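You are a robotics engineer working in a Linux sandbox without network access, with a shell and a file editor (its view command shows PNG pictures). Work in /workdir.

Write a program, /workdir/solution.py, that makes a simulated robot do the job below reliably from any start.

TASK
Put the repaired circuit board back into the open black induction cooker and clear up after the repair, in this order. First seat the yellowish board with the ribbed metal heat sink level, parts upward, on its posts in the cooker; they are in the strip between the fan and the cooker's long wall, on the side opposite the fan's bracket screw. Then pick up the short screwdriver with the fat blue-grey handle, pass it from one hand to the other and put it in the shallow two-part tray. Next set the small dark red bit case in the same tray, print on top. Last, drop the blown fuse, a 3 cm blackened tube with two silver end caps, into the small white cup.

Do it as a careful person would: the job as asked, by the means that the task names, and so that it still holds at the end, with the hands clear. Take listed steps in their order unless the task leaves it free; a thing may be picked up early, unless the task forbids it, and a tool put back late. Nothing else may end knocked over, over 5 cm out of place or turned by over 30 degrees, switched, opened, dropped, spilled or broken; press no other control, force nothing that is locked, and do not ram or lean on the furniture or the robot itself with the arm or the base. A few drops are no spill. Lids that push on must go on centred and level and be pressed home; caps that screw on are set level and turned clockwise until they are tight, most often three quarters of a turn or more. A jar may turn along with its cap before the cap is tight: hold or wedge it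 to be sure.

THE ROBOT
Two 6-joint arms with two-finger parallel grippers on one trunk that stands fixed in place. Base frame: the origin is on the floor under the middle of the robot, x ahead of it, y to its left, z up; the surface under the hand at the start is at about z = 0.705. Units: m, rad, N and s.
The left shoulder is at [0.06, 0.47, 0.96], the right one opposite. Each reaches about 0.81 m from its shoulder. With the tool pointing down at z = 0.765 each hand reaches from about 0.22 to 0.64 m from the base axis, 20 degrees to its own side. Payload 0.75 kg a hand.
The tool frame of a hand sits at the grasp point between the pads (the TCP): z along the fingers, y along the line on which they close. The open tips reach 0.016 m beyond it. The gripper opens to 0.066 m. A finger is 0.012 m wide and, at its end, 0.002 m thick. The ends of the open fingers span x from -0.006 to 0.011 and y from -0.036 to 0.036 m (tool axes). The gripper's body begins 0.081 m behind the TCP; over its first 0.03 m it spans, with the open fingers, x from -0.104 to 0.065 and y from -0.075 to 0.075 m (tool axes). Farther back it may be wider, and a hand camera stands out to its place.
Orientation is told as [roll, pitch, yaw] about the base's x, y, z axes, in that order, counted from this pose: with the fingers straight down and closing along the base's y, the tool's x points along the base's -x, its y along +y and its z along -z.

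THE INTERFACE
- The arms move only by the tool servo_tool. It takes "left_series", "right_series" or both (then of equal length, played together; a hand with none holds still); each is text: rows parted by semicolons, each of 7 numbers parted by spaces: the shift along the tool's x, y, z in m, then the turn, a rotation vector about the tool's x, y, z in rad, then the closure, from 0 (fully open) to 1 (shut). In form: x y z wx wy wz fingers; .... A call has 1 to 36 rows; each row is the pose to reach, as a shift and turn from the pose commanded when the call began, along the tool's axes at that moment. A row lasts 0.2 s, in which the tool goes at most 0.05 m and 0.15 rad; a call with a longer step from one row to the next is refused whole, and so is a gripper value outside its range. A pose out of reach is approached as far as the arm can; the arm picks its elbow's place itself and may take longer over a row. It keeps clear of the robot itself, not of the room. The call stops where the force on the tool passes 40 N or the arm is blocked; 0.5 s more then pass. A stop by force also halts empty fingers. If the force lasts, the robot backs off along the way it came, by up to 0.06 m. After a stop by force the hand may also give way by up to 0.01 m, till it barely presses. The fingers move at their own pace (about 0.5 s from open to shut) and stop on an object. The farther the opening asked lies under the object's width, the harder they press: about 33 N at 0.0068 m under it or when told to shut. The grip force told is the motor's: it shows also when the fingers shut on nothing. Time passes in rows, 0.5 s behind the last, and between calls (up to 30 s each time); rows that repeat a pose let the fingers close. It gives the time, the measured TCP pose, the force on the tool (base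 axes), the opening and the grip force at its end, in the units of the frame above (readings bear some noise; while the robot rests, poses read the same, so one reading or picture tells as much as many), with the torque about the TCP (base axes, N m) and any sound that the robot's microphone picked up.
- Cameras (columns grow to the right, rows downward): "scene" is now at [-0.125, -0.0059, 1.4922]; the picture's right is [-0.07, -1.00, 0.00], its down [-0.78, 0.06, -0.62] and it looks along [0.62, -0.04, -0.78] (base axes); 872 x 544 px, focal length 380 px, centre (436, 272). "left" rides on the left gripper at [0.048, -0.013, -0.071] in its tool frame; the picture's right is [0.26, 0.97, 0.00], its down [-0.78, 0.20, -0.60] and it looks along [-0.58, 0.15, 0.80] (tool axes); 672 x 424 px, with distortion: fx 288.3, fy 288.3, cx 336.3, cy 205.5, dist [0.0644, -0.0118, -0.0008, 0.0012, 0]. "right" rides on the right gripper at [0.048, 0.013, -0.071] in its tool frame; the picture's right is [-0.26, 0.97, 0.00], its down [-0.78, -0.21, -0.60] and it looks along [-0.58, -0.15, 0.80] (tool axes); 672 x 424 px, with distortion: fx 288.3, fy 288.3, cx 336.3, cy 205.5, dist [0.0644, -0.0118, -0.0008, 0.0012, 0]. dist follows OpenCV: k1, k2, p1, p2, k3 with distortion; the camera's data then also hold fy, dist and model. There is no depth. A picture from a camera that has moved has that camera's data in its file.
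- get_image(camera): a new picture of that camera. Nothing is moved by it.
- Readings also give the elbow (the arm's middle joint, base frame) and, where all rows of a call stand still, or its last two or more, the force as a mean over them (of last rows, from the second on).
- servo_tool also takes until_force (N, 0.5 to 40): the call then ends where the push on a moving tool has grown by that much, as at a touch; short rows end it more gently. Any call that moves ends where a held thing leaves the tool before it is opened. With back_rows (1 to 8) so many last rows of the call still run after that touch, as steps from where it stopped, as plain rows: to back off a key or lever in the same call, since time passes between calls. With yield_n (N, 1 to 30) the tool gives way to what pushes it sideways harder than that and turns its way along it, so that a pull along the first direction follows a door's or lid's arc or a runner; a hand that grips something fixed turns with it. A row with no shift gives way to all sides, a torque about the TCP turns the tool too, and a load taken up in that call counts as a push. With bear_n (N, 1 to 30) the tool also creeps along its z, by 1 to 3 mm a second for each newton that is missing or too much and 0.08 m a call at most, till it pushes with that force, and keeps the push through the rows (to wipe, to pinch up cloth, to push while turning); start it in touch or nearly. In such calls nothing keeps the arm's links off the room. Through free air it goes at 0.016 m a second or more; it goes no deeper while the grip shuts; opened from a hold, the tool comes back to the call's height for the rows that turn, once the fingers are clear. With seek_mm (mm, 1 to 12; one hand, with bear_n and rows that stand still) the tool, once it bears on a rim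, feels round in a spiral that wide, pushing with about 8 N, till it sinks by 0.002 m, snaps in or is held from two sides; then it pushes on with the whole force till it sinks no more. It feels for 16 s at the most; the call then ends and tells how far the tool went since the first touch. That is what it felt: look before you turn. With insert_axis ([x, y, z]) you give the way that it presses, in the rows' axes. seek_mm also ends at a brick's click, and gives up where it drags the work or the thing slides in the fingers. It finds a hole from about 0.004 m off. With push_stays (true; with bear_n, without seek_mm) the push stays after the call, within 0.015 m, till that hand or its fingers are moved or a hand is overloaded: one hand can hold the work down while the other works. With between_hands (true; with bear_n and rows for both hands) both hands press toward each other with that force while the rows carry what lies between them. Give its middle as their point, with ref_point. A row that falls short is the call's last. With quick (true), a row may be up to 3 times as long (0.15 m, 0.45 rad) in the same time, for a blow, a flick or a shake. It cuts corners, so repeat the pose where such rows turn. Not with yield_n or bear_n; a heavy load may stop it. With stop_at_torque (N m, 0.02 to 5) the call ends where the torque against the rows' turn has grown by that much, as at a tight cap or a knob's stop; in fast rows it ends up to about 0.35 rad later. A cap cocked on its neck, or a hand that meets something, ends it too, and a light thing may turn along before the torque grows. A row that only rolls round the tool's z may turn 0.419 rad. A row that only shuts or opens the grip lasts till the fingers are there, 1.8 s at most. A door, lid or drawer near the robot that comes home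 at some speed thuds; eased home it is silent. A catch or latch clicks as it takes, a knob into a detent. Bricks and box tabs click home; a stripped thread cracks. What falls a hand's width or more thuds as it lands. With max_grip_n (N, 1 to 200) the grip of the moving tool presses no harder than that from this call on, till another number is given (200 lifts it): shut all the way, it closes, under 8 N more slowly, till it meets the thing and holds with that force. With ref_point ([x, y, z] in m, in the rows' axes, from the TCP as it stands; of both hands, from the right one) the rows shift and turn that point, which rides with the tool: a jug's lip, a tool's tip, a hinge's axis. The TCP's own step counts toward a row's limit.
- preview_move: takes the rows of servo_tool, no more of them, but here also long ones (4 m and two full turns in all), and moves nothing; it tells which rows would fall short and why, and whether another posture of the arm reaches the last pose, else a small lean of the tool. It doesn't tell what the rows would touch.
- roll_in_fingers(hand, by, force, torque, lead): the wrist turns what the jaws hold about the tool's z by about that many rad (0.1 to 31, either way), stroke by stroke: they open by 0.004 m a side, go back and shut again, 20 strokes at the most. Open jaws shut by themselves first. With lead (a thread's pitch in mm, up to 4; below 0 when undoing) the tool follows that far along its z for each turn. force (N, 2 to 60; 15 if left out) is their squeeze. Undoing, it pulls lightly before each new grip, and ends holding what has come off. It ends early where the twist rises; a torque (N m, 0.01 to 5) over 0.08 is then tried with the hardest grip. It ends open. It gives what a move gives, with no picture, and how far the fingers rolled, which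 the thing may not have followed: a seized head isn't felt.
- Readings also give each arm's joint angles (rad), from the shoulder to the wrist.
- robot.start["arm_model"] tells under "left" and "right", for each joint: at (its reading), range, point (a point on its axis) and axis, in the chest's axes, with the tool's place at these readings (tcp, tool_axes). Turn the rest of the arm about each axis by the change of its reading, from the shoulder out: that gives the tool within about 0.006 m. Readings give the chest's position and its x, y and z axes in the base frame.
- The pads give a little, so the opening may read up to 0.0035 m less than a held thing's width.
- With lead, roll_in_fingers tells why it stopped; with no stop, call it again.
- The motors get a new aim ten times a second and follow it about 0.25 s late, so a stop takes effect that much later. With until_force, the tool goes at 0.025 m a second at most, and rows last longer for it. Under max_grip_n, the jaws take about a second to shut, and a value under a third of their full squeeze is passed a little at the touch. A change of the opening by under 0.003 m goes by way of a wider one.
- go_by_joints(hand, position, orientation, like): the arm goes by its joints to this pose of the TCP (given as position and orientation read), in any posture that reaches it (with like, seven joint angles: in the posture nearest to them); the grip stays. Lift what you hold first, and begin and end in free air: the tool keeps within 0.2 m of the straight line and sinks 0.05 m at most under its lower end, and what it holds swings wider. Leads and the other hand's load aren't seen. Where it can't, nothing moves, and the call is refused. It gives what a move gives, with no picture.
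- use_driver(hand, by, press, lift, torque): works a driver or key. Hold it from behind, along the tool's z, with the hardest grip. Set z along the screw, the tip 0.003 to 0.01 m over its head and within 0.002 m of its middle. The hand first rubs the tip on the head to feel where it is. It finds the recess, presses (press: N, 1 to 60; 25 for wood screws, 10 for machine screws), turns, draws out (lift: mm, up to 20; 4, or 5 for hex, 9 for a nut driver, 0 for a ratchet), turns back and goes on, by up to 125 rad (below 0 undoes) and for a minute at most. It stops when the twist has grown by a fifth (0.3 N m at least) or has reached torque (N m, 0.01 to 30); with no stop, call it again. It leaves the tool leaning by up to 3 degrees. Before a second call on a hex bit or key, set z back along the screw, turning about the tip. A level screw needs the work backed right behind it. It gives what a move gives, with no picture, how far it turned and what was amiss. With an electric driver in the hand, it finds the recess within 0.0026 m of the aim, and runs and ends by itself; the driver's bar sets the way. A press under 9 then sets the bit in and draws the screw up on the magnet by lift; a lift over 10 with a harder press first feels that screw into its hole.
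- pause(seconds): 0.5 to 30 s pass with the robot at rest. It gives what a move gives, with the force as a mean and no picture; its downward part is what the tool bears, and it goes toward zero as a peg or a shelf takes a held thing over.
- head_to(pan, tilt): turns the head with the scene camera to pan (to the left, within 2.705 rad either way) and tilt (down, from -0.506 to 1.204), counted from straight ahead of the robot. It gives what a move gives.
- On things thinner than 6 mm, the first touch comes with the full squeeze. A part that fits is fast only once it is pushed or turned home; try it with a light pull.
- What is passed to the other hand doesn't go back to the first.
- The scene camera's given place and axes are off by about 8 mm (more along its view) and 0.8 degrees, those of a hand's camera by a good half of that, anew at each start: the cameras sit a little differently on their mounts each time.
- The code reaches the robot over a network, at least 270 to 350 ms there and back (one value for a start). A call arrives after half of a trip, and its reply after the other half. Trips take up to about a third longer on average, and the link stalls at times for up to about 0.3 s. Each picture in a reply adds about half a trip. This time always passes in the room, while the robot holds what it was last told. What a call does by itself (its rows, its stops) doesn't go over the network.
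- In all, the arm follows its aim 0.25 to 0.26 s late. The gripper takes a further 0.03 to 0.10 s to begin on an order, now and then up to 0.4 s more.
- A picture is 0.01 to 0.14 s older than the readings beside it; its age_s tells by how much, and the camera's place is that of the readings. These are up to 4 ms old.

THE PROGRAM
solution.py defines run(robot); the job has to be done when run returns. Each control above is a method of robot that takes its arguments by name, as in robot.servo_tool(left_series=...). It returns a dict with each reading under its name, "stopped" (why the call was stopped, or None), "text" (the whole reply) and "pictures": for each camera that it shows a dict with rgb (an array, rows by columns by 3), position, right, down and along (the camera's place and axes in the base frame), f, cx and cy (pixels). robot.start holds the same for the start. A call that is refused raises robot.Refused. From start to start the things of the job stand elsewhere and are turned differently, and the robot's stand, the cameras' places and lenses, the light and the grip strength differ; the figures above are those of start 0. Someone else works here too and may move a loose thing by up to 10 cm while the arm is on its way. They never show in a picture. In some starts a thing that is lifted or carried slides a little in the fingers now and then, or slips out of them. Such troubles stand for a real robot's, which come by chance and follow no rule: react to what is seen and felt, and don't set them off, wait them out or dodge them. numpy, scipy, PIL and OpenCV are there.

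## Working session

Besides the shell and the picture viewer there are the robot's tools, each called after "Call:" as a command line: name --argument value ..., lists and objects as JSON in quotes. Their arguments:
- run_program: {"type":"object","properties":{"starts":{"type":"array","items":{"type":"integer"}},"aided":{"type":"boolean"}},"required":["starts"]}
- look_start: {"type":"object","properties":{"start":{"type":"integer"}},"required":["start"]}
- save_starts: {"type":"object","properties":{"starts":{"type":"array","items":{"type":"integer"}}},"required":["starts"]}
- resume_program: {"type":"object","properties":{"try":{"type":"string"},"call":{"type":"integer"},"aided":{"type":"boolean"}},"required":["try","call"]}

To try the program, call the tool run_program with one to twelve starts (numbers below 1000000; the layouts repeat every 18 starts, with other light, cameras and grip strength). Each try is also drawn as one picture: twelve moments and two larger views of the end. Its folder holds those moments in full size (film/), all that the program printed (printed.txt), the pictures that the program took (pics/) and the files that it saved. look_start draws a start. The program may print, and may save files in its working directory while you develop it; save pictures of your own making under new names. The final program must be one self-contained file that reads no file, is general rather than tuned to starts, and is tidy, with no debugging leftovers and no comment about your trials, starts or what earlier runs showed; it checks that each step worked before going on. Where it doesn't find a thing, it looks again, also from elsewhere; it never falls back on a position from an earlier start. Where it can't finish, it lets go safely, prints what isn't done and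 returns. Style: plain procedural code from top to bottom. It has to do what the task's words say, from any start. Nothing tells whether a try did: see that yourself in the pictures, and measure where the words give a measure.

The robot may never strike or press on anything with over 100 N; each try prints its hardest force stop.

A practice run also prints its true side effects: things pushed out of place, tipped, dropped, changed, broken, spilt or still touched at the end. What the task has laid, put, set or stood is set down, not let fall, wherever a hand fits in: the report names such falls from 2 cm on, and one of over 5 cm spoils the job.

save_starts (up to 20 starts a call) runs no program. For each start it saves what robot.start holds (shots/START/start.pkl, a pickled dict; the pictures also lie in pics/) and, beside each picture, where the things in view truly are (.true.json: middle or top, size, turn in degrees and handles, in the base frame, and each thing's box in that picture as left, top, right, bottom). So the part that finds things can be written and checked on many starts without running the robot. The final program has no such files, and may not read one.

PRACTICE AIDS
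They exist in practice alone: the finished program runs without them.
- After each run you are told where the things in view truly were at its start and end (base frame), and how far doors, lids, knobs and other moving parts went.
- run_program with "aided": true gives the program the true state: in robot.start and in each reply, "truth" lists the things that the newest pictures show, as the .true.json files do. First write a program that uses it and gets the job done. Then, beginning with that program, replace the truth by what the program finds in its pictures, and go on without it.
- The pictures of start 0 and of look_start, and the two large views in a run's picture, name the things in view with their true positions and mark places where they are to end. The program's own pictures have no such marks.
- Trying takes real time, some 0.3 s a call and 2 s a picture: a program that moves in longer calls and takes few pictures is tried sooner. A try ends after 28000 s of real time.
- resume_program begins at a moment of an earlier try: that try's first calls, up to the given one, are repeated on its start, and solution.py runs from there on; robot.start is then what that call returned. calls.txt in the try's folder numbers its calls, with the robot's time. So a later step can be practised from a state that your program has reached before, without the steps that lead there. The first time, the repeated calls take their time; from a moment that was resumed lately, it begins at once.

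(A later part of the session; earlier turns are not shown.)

View /workdir/dev/m0.png

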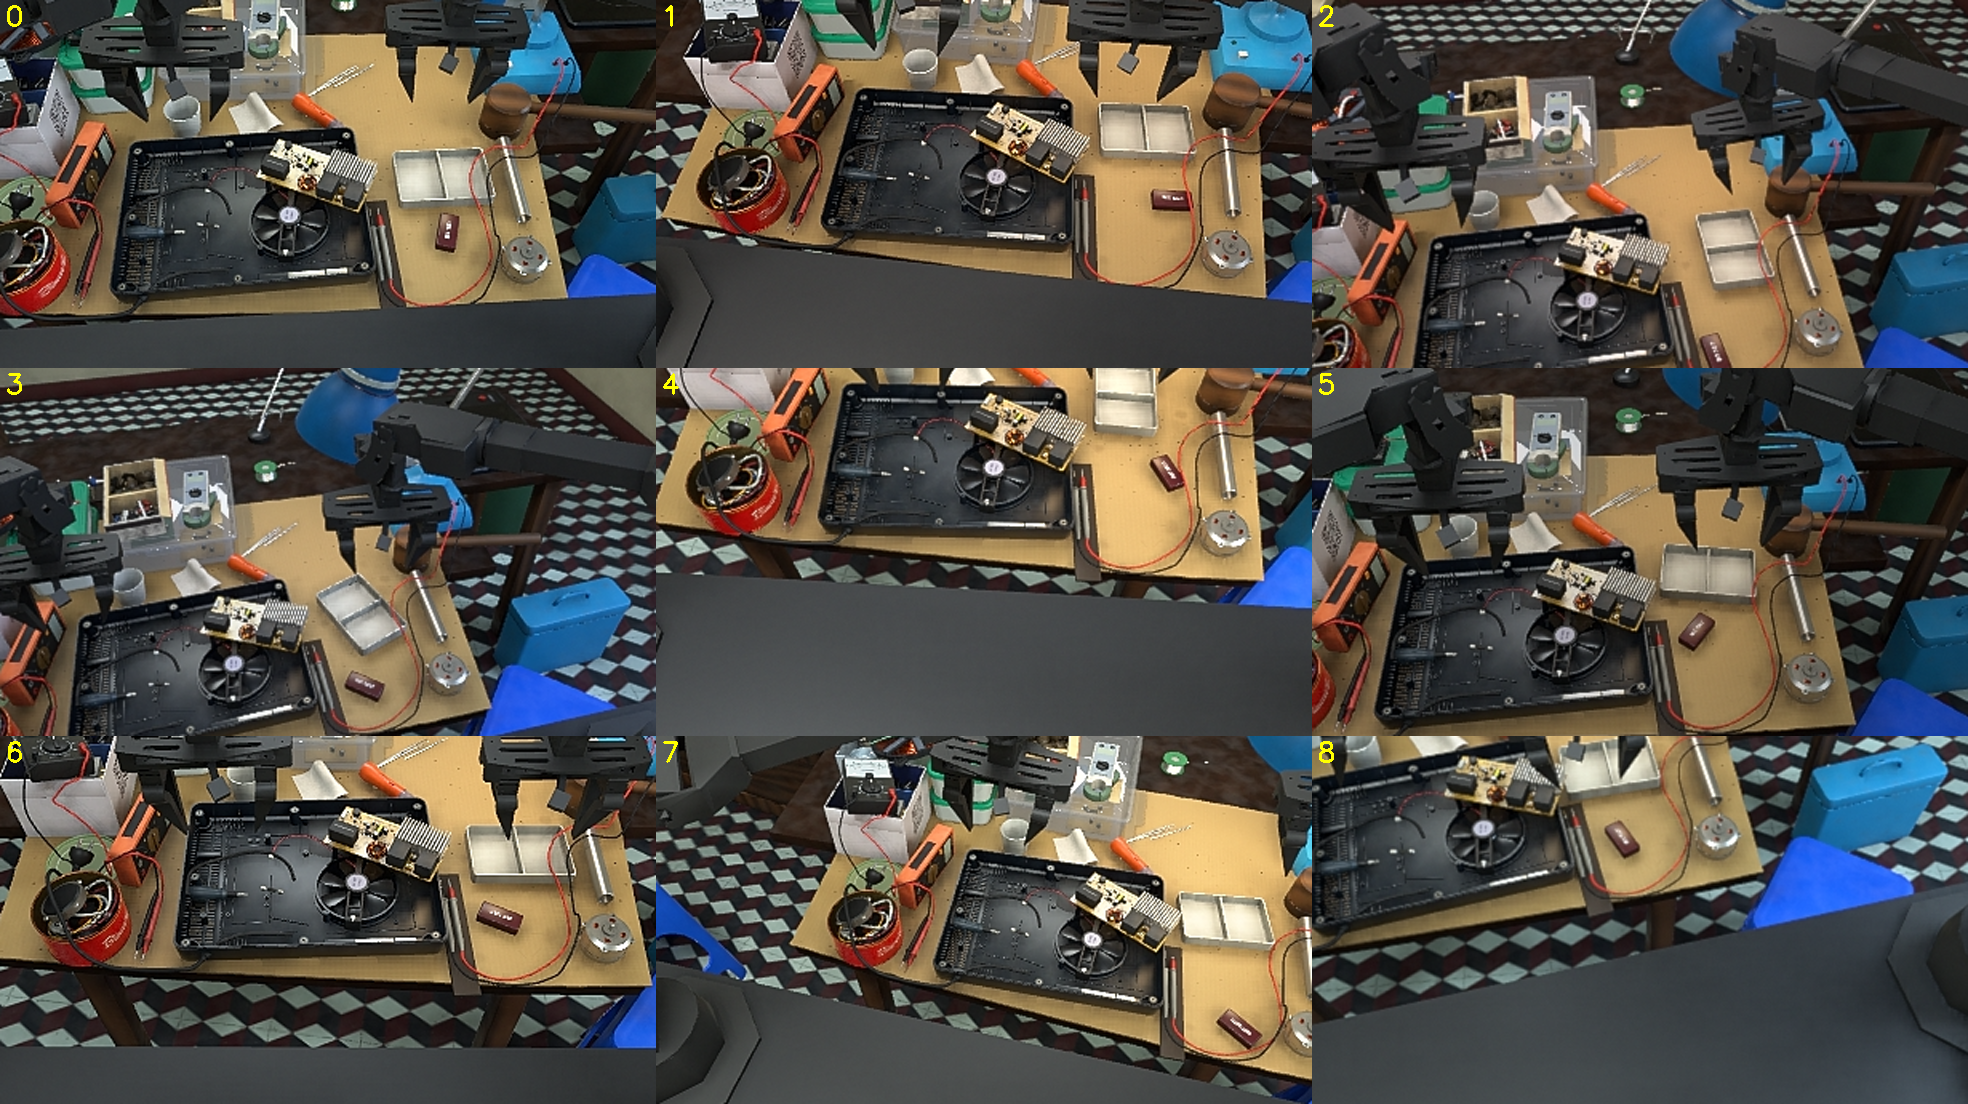

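View /workdir/dev/m1.png

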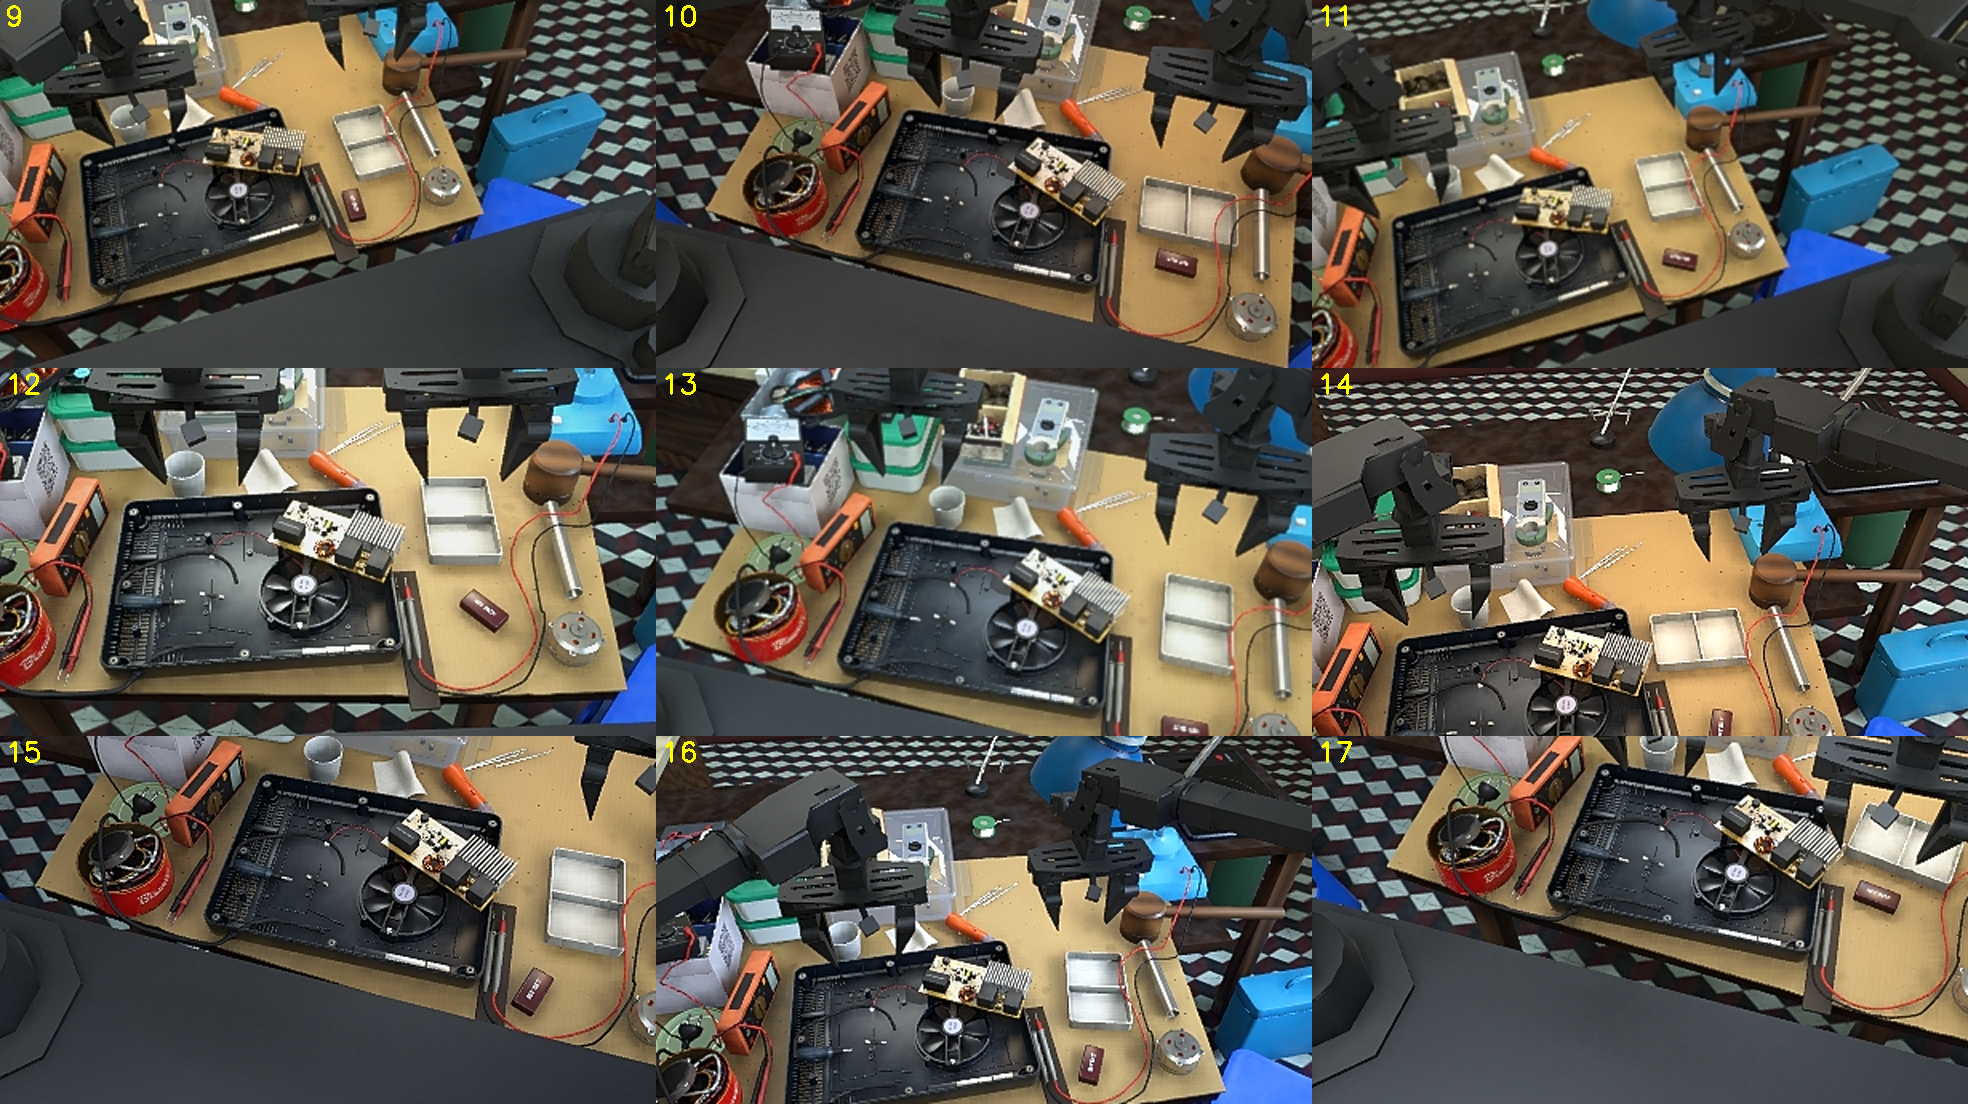

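```bash
cd /workdir; python3 -c "
import pickle,cv2,numpy as np
ims=[]
for s in [0,3,17]:
    d=pickle.load(open(f'shots/{s}/start.pkl','rb'))
    ims.append(np.hstack([d['pictures'][c]['rgb'][:,:,::-1] for c in ['left','right']]))
cv2.imwrite('dev/v.png',np.vstack(ims))
"
cat > dev/base.py <<'E'
import numpy as np, cv2, pickle
from scipy.spatial.transform import Rotation as Rot
R0 = np.diag([-1.0, 1.0, -1.0])
def rot_of(o): return Rot.from_euler('xyz', o).as_matrix() @ R0
def pose(r, h): return np.array(r[h+'_position'], float), rot_of(r[h+'_orientation'])
S = {}
def move(robot, goals, grip=None, step=0.03, turn=0.12, **kw):
    r = S['r']; n = 1; d = {}
    for h, (p, R) in goals.items():
        p0, Rc = pose(r, h)
        dp = Rc.T @ (np.array(p) - p0); w = Rot.from_matrix(Rc.T @ R).as_rotvec()
        d[h] = (dp, w); n = max(n, int(np.ceil(np.linalg.norm(dp)/step)), int(np.ceil(np.linalg.norm(w)/turn)))
    a = {}
    for h, (dp, w) in d.items():
        g = S['g'][h] if grip is None else grip
        S['g'][h] = g
        a[h+'_series'] = ';'.join(' '.join('%.5f' % v for v in [*(dp*k/n), *(w*k/n), g]) for k in range(1, n+1))
    S['r'] = robot.servo_tool(**a, **kw)
    return S['r']
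def keep(name, r):
    pickle.dump(r, open(name+'.pkl', 'wb'))
E
cat dev/base.py > solution.py; cat >> solution.py <<'E'
def run(robot):
    S['r'] = robot.start; S['g'] = {'left':0,'right':0}
    T = {t['name']: t for t in robot.start['truth']['things']} if isinstance(robot.start['truth'], dict) else {t['name']: t for t in robot.start['truth']}
    print(T.keys())
    r = robot.head_to(pan=0, tilt=1.0); print(r['text'], list(r.get('pictures', {})))
    r = move(robot, {'left': ([0.42,0.2,0.86], rot_of([0,0,0])), 'right': ([0.43,-0.22,0.88], rot_of([0,0,0]))})
    print(r['text'], list(r['pictures'])); keep('a0', r)
    for i,(h,p,o) in enumerate([('left',[0.36,0.17,0.83],[0,-0.5,0]),('left',[0.37,0.14,0.79],[0,0,0]),('left',[0.40,0.07,0.85],[0,0.5,0]),('left',[0.36,0.3,0.95],[0,0,0]),
        ('right',[0.45,-0.03,0.86],[0,0,0]),('right',[0.40,-0.03,0.86],[0,0.6,0]),('right',[0.42,-0.03,0.82],[0,0.6,-0.45]),('right',[0.45,-0.06,0.82],[0,0,1.1])]):
        r = move(robot, {h:(p,rot_of(o))}); print(i, r['text'], list(r['pictures']))
        q = robot.get_image(camera=h); keep('b%d'%i, q); print(q.keys())
E
```

```text
(no output)
```

View /workdir/dev/v.png

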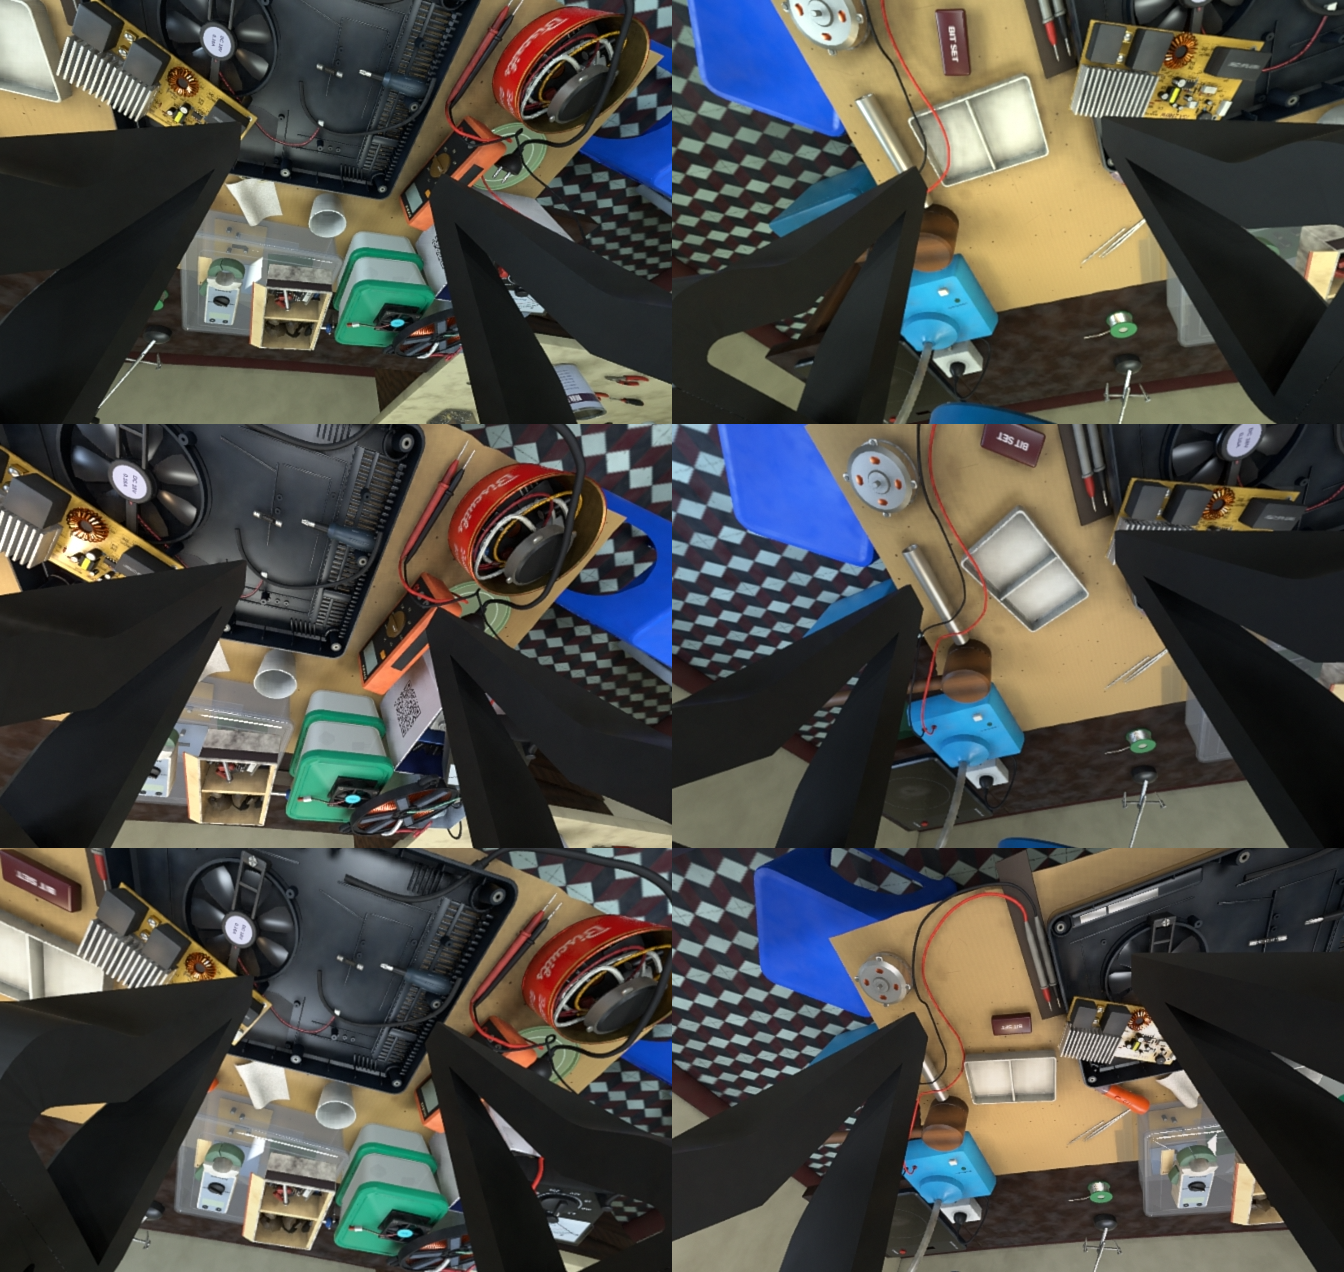

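Call:
run_program --starts '[0]' --aided true

```text
start 0: the program ran to its end; ended at 25 s after 18 calls; force stops 0; side effects: lamp head was changed; picture: runs/002_start0/film.png
truly, at the start (base frame, m): cooker circuit board middle [0.446, -0.029, 0.756], turned -116.0 degrees; cooker's board posts top [0.491, 0.015, 0.715], turned -88.0 degrees; stubby screwdriver middle [0.372, 0.218, 0.717], turned -90.0 degrees; sorting tray middle [0.45, -0.23, 0.716], turned -90.0 degrees; dark red bit case middle [0.349, -0.221, 0.713], turned -18.0 degrees; blackened fuse middle [0.38, 0.139, 0.716], turned -90.0 degrees; parts washing cup middle [0.59, 0.19, 0.73], turned -90.0 degrees; lamp shade middle [0.605, -0.242, 1.047], turned to -0.0 degrees (shut -25.0, open 25.0); red-tipped tester probe middle [0.338, -0.123, 0.716], turned 3.0 degrees; black-tipped tester probe middle [0.336, -0.11, 0.716], turned 3.0 degrees; flat steel bar middle [0.312, -0.122, 0.708], turned -178.0 degrees; red tester lead middle [0.426, -0.312, 0.732]; black tester lead middle [0.411, -0.323, 0.732]; fan motor middle [0.289, -0.32, 0.726], turned -70.0 degrees; induction cooker base middle [0.398, 0.084, 0.725], turned -88.0 degrees; cooker fan rotor middle [0.381, 0.016, 0.718], turned to -0.0 degrees (shut 0.0, open 360.0)
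truly, at the end (base frame, m): cooker circuit board middle [0.446, -0.029, 0.756], turned -116.0 degrees; cooker's board posts top [0.491, 0.015, 0.715], turned -88.0 degrees; stubby screwdriver middle [0.372, 0.218, 0.717], turned -90.0 degrees; sorting tray middle [0.45, -0.23, 0.716], turned -90.0 degrees; dark red bit case middle [0.349, -0.221, 0.713], turned -18.0 degrees; blackened fuse middle [0.38, 0.139, 0.716], turned -90.0 degrees; parts washing cup middle [0.59, 0.19, 0.73], turned -90.0 degrees; cooker fan rotor middle [0.381, 0.016, 0.718], turned to -0.0 degrees (shut 0.0, open 360.0); black-tipped tester probe middle [0.336, -0.11, 0.716], turned 3.0 degrees; red-tipped tester probe middle [0.338, -0.123, 0.716], turned 3.0 degrees; fan bracket screw middle [0.317, 0.023, 0.729], turned -88.0 degrees; flat steel bar middle [0.312, -0.122, 0.708], turned -178.0 degrees; induction cooker base middle [0.398, 0.084, 0.725], turned -88.0 degrees; orange torch middle [0.593, -0.04, 0.719], turned -136.0 degrees; red meter lead middle [0.439, 0.382, 0.77]; stiff wire offcut middle [0.316, 0.375, 0.755], turned -5.0 degrees
truly, parts that move: lamp shade turns from -25 (shut) to 25 (open) degrees: -0 at the start, -0 to -0 on the way, -0 at the end; cooker fan rotor turns from 0 (shut) to 360 (open) degrees: -0 at the start, -0 to -0 on the way, -0 at the end; digital multimeter dial turns from 0 (shut) to 135 (open) degrees: -0 at the start, -0 to -0 on the way, -0 at the end; torch switch slides from 0 (shut) to 5 (open) mm: 0 at the start, 0 to 0 on the way, 0 at the end
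-9.5, 1.5]
right_wrist_torque: [0.13, -0.31, -0.03]
right_opening: 0.0659
right_grasp_force: 0.0
right_joint angles: [0.81, 1.197, 0.0, 0.265, 0.108, 1.789, 0.85]
right_elbow: [0.2677, -0.2539, 1.0141]
right hand out of reach, approached as far as the arm can: row 2 (row 2: joint 2 at its end (1 is at the shoulder); short by 0.01 m and 0.105 rad)
right joints allow a turn about the tool's z of: [2.094, -3.84]
chest position: [0.0, -0.0, 0.96]
chest axes: [[1.0, 0.0, 0.0], [0.0, 1.0, 0.0], [0.0, 0.0, 1.0]]
head pan, tilt: [0.002, 0.998] []
dict_keys(['stopped', 'text', 'taken', 'truth', 'pictures'])
6 time: 20.5
left_position: [0.3599, 0.2984, 0.9438]
left_orientation: [0.004, 0.028, 0.002]
left_ft_force: [10.0, -5.8, -0.1]
left_wrist_torque: [0.07, 0.26, 0.08]
left_opening: 0.0661
left_grasp_force: 0.1
left_joint angles: [0.515, 0.045, 0.0, 1.913, 0.01, 1.21, 0.511]
left_elbow: [0.1257, 0.4339, 1.2558]
right_position: [0.4377, -0.0377, 0.8424]
right_orientation: [0.01, 0.237, -0.099]
right_ft_force: [0.1, 0.4, 2.4]
right_wrist_torque: [-0.3, 0.16, 0.1]
right_opening: 0.0659
right_grasp_force: 0.0
right_joint angles: [0.787, 1.241, 0.0, 0.211, 0.197, 1.829, 0.923]
right_elbow: [0.2752, -0.2548, 1.0029]
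right hand out of reach, approached as far as the arm can: row 2 (row 2: joint 2 at its end (1 is at the shoulder); short by 0.004 m and 0.087 rad)
right joints allow a turn about the tool's z of: [2.094, -3.84]
chest position: [0.0, -0.0, 0.96]
chest axes: [[1.0, 0.0, 0.0], [0.0, 1.0, 0.0], [0.0, 0.0, 1.0]]
head pan, tilt: [0.002, 0.998] []
dict_keys(['stopped', 'text', 'taken', 'truth', 'pictures'])
7 time: 24.2
left_position: [0.3598, 0.2987, 0.944]
left_orientation: [0.003, 0.026, 0.002]
left_ft_force: [8.7, -4.0, -1.6]
left_wrist_torque: [0.09, 0.21, 0.07]
left_opening: 0.0661
left_grasp_force: 0.1
left_joint angles: [0.513, 0.044, 0.0, 1.915, 0.01, 1.21, 0.511]
left_elbow: [0.122, 0.4337, 1.2586]
right_position: [0.4457, -0.0638, 0.8016]
right_orientation: [0.018, 0.037, 1.088]
right_ft_force: [23.4, 23.7, -4.6]
right_wrist_torque: [-0.21, 0.33, -0.06]
right_opening: 0.0659
right_grasp_force: 0.2
right_joint angles: [0.81, 0.96, 0.0, 0.89, 0.007, 1.333, -0.279]
right_elbow: [0.2529, -0.2681, 1.0796]
right joints allow a turn about the tool's z of: [3.316, -2.618]
chest position: [0.0, -0.0, 0.96]
chest axes: [[1.0, 0.0, 0.0], [0.0, 1.0, 0.0], [0.0, 0.0, 1.0]]
head pan, tilt: [0.002, 0.998] []
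dict_keys(['stopped', 'text', 'taken', 'truth', 'pictures'])
```

View /workdir/runs/002_start0/film.png

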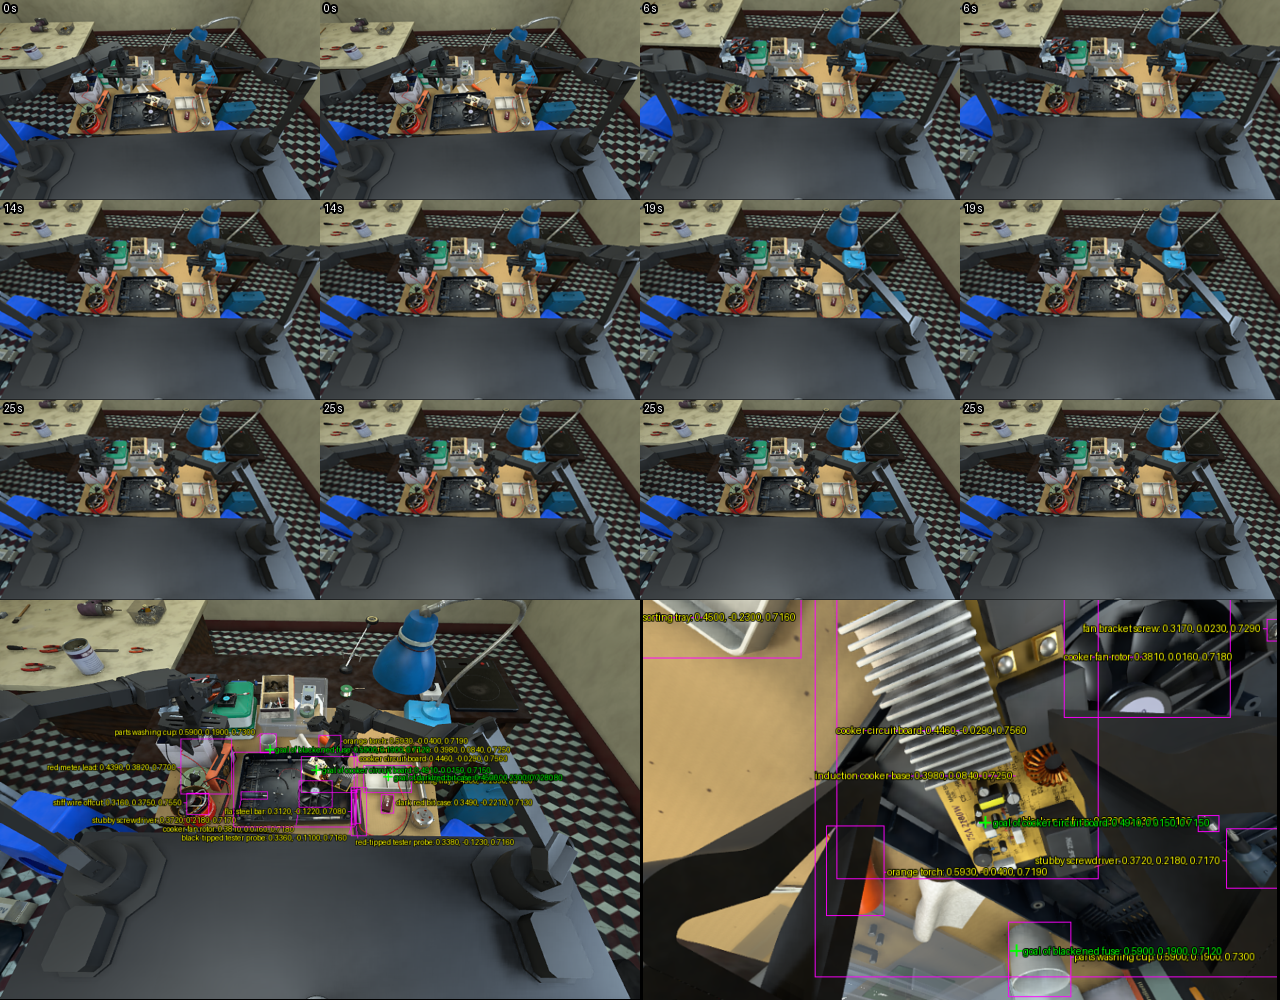

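```bash
cd /workdir; ls -R runs | head -80; cat runs/002_start0/calls.txt | cut -c1-300; grep -v -E "chest|left_open|right_open|grasp_force|torque" runs/002_start0/printed.txt | head -150; ls
```

```text
runs:
002_start0

runs/002_start0:
a0.pkl
b0.pkl
b1.pkl
b2.pkl
b3.pkl
b4.pkl
b5.pkl
b6.pkl
b7.pkl
calls.txt
film
film.png
pics
printed.txt
solution.py

runs/002_start0/film:
00_0s.png
01_0s.png
02_6s.png
03_6s.png
04_14s.png
05_14s.png
06_19s.png
07_19s.png
08_25s.png
09_25s.png
10_25s.png
11_25s.png

runs/002_start0/pics:
000_left.json
000_left.png
000_right.json
000_right.png
000_scene.json
000_scene.png
005_left.json
005_left.png
007_left.json
007_left.png
009_left.json
009_left.png
012_left.json
012_left.png
014_right.json
014_right.png
016_right.json
016_right.png
019_right.json
019_right.png
021_right.json
021_right.png
1 1.4 s head_to
2 3.7 s servo_tool
3 5.6 s servo_tool
4 6.0 s get_image
5 7.9 s servo_tool
6 8.3 s get_image
7 10.4 s servo_tool
8 10.8 s get_image
9 13.7 s servo_tool
10 14.0 s get_image
11 16.6 s servo_tool
12 17.1 s get_image
13 18.6 s servo_tool
14 19.0 s get_image
15 20.5 s servo_tool
16 20.9 s get_image
17 24.2 s servo_tool
18 24.6 s get_image
dict_keys(['cooker circuit board', "cooker's board posts", 'stubby screwdriver', 'sorting tray', 'dark red bit case', 'blackened fuse', 'parts washing cup', 'lamp shade', 'red-tipped tester probe', 'black-tipped tester probe', 'flat steel bar', 'red tester lead', 'black tester lead', 'fan motor', 'induction cooker base', 'cooker fan rotor'])
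time: 1.4
left_position: [0.3314, 0.1255, 1.0226]
left_orientation: [0.01, 0.009, 0.0]
left_ft_force: [4.9, -5.2, 3.3]
left_joint angles: [0.904, 0.286, 0.0, 1.314, 0.0, 1.557, 0.902]
left_elbow: [0.1463, 0.3584, 1.2312]
right_position: [0.3793, -0.1761, 0.9911]
right_orientation: [-0.009, 0.009, 0.002]
right_ft_force: [0.3, 1.0, 1.3]
right_joint angles: [0.745, 0.278, 0.0, 1.431, -0.002, 1.445, 0.742]
right_elbow: [0.1617, -0.3741, 1.231]
head pan, tilt: [0.002, 0.998] []
time: 3.7
left_position: [0.4225, 0.1962, 0.8692]
left_orientation: [-0.012, -0.014, -0.003]
left_ft_force: [3.7, -3.4, 5.7]
left_joint angles: [0.646, 0.447, 0.0, 1.593, 0.002, 1.084, 0.642]
left_elbow: [0.2053, 0.3609, 1.2034]
right_position: [0.4285, -0.2083, 0.898]
right_orientation: [0.019, -0.028, 0.03]
right_ft_force: [-5.4, 6.2, 12.8]
right_joint angles: [0.618, 0.391, 0.0, 1.583, 0.0, 1.136, 0.588]
right_elbow: [0.1988, -0.3744, 1.216]
left joints allow a turn about the tool's z of: [3.665, -2.269]
right joints allow a turn about the tool's z of: [2.443, -3.665]
head pan, tilt: [0.002, 0.998] []
0 time: 5.6
left_position: [0.3588, 0.1745, 0.8168]
left_orientation: [0.024, -0.475, 0.0]
left_ft_force: [9.0, -11.3, -5.2]
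left_joint angles: [0.965, 0.374, 0.0, 2.037, -0.752, 0.606, 1.574]
left_elbow: [0.1539, 0.3337, 1.2172]
right_position: [0.4285, -0.2092, 0.895]
right_orientation: [0.016, -0.024, 0.028]
right_ft_force: [-6.5, 3.6, 11.6]
right_joint angles: [0.616, 0.396, 0.0, 1.585, 0.0, 1.134, 0.586]
right_elbow: [0.199, -0.3682, 1.2158]
left joints allow a turn about the tool's z of: [4.538, -1.396]
head pan, tilt: [0.002, 0.998] []
dict_keys(['stopped', 'text', 'taken', 'truth', 'pictures'])
1 time: 7.9
left_position: [0.3679, 0.1395, 0.7985]
left_orientation: [-0.014, -0.025, -0.014]
left_ft_force: [-11.9, 11.5, 2.7]
left_joint angles: [0.824, 0.56, 0.0, 1.674, -0.01, 0.881, 0.817]
left_elbow: [0.2023, 0.3146, 1.1822]
right_position: [0.4282, -0.2096, 0.8942]
right_orientation: [0.016, -0.023, 0.028]
right_ft_force: [-6.5, 3.8, 10.0]
right_joint angles: [0.616, 0.396, 0.0, 1.587, 0.0, 1.133, 0.586]
right_elbow: [0.199, -0.3682, 1.2158]
left joints allow a turn about the tool's z of: [3.84, -2.269]
head pan, tilt: [0.002, 0.998] []
dict_keys(['stopped', 'text', 'taken', 'truth', 'pictures'])
2 time: 10.4
left_position: [0.4009, 0.0684, 0.8487]
left_orientation: [0.002, 0.504, 0.005]
left_ft_force: [-22.4, 21.2, -0.1]
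left_joint angles: [0.742, 1.1, 0.0, 0.538, 0.351, 1.873, 0.789]
left_elbow: [0.279, 0.2702, 1.0412]
right_position: [0.4281, -0.2097, 0.8935]
right_orientation: [0.014, -0.021, 0.028]
right_ft_force: [-7.0, 2.9, 9.0]
right_joint angles: [0.614, 0.396, 0.0, 1.587, 0.0, 1.133, 0.585]
right_elbow: [0.2017, -0.3687, 1.2151]
left joints allow a turn about the tool's z of: [3.84, -2.269]
head pan, tilt: [0.002, 0.998] []
dict_keys(['stopped', 'text', 'taken', 'truth', 'pictures'])
3 time: 13.7
left_position: [0.3609, 0.2966, 0.944]
left_orientation: [0.004, 0.028, 0.002]
left_ft_force: [13.9, -8.1, 2.0]
left_joint angles: [0.517, 0.051, 0.0, 1.906, 0.012, 1.211, 0.511]
left_elbow: [0.1258, 0.4345, 1.2549]
right_position: [0.428, -0.2101, 0.893]
right_orientation: [0.014, -0.021, 0.028]
right_ft_force: [-8.2, 1.7, 7.5]
right_joint angles: [0.614, 0.398, 0.0, 1.588, 0.0, 1.133, 0.585]
right_elbow: [0.2017, -0.3687, 1.2151]
left joints allow a turn about the tool's z of: [3.491, -2.443]
head pan, tilt: [0.002, 0.998] []
dict_keys(['stopped', 'text', 'taken', 'truth', 'pictures'])
4 time: 16.6
left_position: [0.3602, 0.298, 0.9438]
left_orientation: [0.004, 0.028, 0.002]
left_ft_force: [11.9, -7.9, 1.3]
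left_joint angles: [0.515, 0.047, 0.0, 1.911, 0.01, 1.21, 0.511]
left_elbow: [0.1257, 0.4339, 1.2558]
right_position: [0.4597, -0.0412, 0.8462]
right_orientation: [-0.014, 0.016, -0.026]
right_ft_force: [-22.0, -24.3, -2.4]
right_joint angles: [0.82, 1.058, 0.0, 0.545, 0.003, 1.562, 0.845]
right_elbow: [0.2576, -0.258, 1.055]
right joints allow a turn about the tool's z of: [2.094, -3.84]
head pan, tilt: [0.002, 0.998] []
dict_keys(['stopped', 'text', 'taken', 'truth', 'pictures'])
5 time: 18.6
left_position: [0.36, 0.2982, 0.9437]
left_orientation: [0.005, 0.028, 0.002]
left_ft_force: [10.4, -7.3, -0.3]
left_joint angles: [0.515, 0.045, 0.0, 1.913, 0.01, 1.21, 0.511]
left_elbow: [0.1257, 0.4339, 1.2558]
right_position: [0.4425, -0.0373, 0.8492]
right_orientation: [-0.011, 0.152, -0.025]
right_ft_force: [-9.9, -9.5, 1.5]
right_joint angles: [0.81, 1.197, 0.0, 0.265, 0.108, 1.789, 0.85]
right_elbow: [0.2677, -0.2539, 1.0141]
right hand out of reach, approached as far as the arm can: row 2 (row 2: joint 2 at its end (1 is at the shoulder); short by 0.01 m and 0.105 rad)
right joints allow a turn about the tool's z of: [2.094, -3.84]
head pan, tilt: [0.002, 0.998] []
dict_keys(['stopped', 'text', 'taken', 'truth', 'pictures'])
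6 time: 20.5
left_position: [0.3599, 0.2984, 0.9438]
left_orientation: [0.004, 0.028, 0.002]
left_ft_force: [10.0, -5.8, -0.1]
left_joint angles: [0.515, 0.045, 0.0, 1.913, 0.01, 1.21, 0.511]
left_elbow: [0.1257, 0.4339, 1.2558]
right_position: [0.4377, -0.0377, 0.8424]
right_orientation: [0.01, 0.237, -0.099]
right_ft_force: [0.1, 0.4, 2.4]
right_joint angles: [0.787, 1.241, 0.0, 0.211, 0.197, 1.829, 0.923]
right_elbow: [0.2752, -0.2548, 1.0029]
right hand out of reach, approached as far as the arm can: row 2 (row 2: joint 2 at its end (1 is at the shoulder); short by 0.004 m and 0.087 rad)
right joints allow a turn about the tool's z of: [2.094, -3.84]
head pan, tilt: [0.002, 0.998] []
dict_keys(['stopped', 'text', 'taken', 'truth', 'pictures'])
7 time: 24.2
left_position: [0.3598, 0.2987, 0.944]
left_orientation: [0.003, 0.026, 0.002]
left_ft_force: [8.7, -4.0, -1.6]
left_joint angles: [0.513, 0.044, 0.0, 1.915, 0.01, 1.21, 0.511]
left_elbow: [0.122, 0.4337, 1.2586]
right_position: [0.4457, -0.0638, 0.8016]
right_orientation: [0.018, 0.037, 1.088]
right_ft_force: [23.4, 23.7, -4.6]
right_joint angles: [0.81, 0.96, 0.0, 0.89, 0.007, 1.333, -0.279]
right_elbow: [0.2529, -0.2681, 1.0796]
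right joints allow a turn about the tool's z of: [3.316, -2.618]
head pan, tilt: [0.002, 0.998] []
dict_keys(['stopped', 'text', 'taken', 'truth', 'pictures'])
dev
pics
runs
shots
solution.py
start0
```

```bash
cd /workdir; python3 -c "
import pickle,cv2,numpy as np
ims=[]
for i in range(8):
    d=pickle.load(open(f'runs/002_start0/b{i}.pkl','rb'))
    p=list(d['pictures'].values())[0]
    ims.append(cv2.resize(p['rgb'][:,:,::-1],None,fx=1.45,fy=1.45,interpolation=cv2.INTER_CUBIC))
    if i==0: print(d['text'],d['taken'],{k:v for k,v in p.items() if k!='rgb'}, d['truth'])
cv2.imwrite('dev/v.png',np.vstack([np.hstack(ims[0:2]),np.hstack(ims[2:4])]))
cv2.imwrite('dev/v2.png',np.vstack([np.hstack(ims[4:6]),np.hstack(ims[6:8])]))
"; python3 -c "
from PIL import Image; print(Image.open('/workdir/runs/002_start0/film/04_14s.png').size)"
```

```text
taken  {'position': array([0.2827, 0.1609, 0.8566]), 'right': array([-0.2365,  0.9669, -0.0948]), 'down': array([0.4079, 0.1874, 0.8936]), 'along': array([ 0.8819,  0.1727, -0.4387]), 'f': 288.3, 'cx': 336.3, 'cy': 205.5, 'fy': 288.3, 'dist': array([ 0.0644, -0.0118, -0.0008,  0.0012,  0.    ]), 'model': 'radial', 'age_s': 0.044} [{'name': 'cooker circuit board', 'centre': [0.446, -0.029, 0.756], 'size': [0.17, 0.082, 0.027], 'yaw': -116.0, 'tilt': 0, 'foot_top_z': [0.743, 0.77]}, {'name': "cooker's board posts", 'top': [0.491, 0.015, 0.715], 'size': [0.176, 0.088], 'yaw': -88.0}, {'name': 'stubby screwdriver', 'centre': [0.372, 0.218, 0.717], 'size': [0.088, 0.02, 0.02], 'yaw': -90.0, 'tilt': 3, 'foot_top_z': [0.705, 0.73]}, {'name': 'sorting tray', 'centre': [0.45, -0.23, 0.716], 'size': [0.15, 0.1, 0.022], 'yaw': -90.0, 'tilt': 0, 'foot_top_z': [0.705, 0.727]}, {'name': 'dark red bit case', 'centre': [0.349, -0.221, 0.713], 'size':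 [0.06, 0.03, 0.016], 'yaw': -18.0, 'tilt': 0, 'foot_top_z': [0.705, 0.721]}, {'name': 'blackened fuse', 'centre': [0.38, 0.139, 0.716], 'size': [0.032, 0.006, 0.006], 'yaw': -90.0, 'tilt': 17, 'foot_top_z': [0.708, 0.723]}, {'name': 'parts washing cup', 'centre': [0.59, 0.19, 0.73], 'size': [0.06, 0.058, 0.05], 'yaw': -90.0, 'tilt': 0, 'foot_top_z': [0.705, 0.755]}, {'name': 'induction cooker base', 'centre': [0.398, 0.084, 0.725], 'size': [0.368, 0.283, 0.04], 'yaw': -88.0, 'tilt': 0, 'foot_top_z': [0.705, 0.745]}, {'name': 'red meter probe', 'centre': [0.319, 0.305, 0.71], 'size': [0.126, 0.011, 0.011], 'yaw': 176.0, 'tilt': 1, 'foot_top_z': [0.703, 0.717]}, {'name': 'cooker fan rotor', 'centre': [0.381, 0.016, 0.718], 'moves': 'turns', 'axis': [0.0, 0.0, 1.0], 'pivot': [0.381, 0.016, 0.717], 'now': -0.0, 'shut_open': [0.0, 360.0]}, {'name': 'black meter probe', 'centre': [0.324, 0.313, 0.71], 'size': [0.126, 0.011, 0.011], 'yaw': 174.0, 'tilt': 1, 'foot_top_z': [0.703, 0.717]}, {'name': 'red tester lead', 'centre': [0.423, -0.309, 0.732], 'corners': [[0.665, -0.461, 0.751], [0.267, -0.125, 0.714], [0.235, -0.186, 0.707], [0.665, -0.461, 0.751]], 'top_z': 0.772}, {'name': 'digital multimeter dial', 'centre': [0.453, 0.317, 0.743], 'handles': [[0.453, 0.314, 0.743]], 'moves': 'turns', 'axis': [0.21, 0.98, 0.0], 'pivot': [0.454, 0.319, 0.743], 'now': -0.0, 'shut_open': [0.0, 135.0]}, {'name': 'black tester lead', 'centre': [0.408, -0.32, 0.732], 'corners': [[0.664, -0.481, 0.751], [0.266, -0.112, 0.714], [0.225, -0.192, 0.709], [0.648, -0.482, 0.768]], 'top_z': 0.772}, {'name': 'digital multimeter', 'centre': [0.469, 0.333, 0.743], 'size': [0.076, 0.16, 0.032], 'yaw': 6.0, 'tilt': 90, 'foot_top_z': [0.705, 0.781]}, {'name': 'capacitor', 'centre': [0.342, 0.365, 0.737],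 'size': [0.02, 0.011, 0.011], 'yaw': 105.0, 'tilt': 0, 'foot_top_z': [0.732, 0.743]}]
(640, 400)
```

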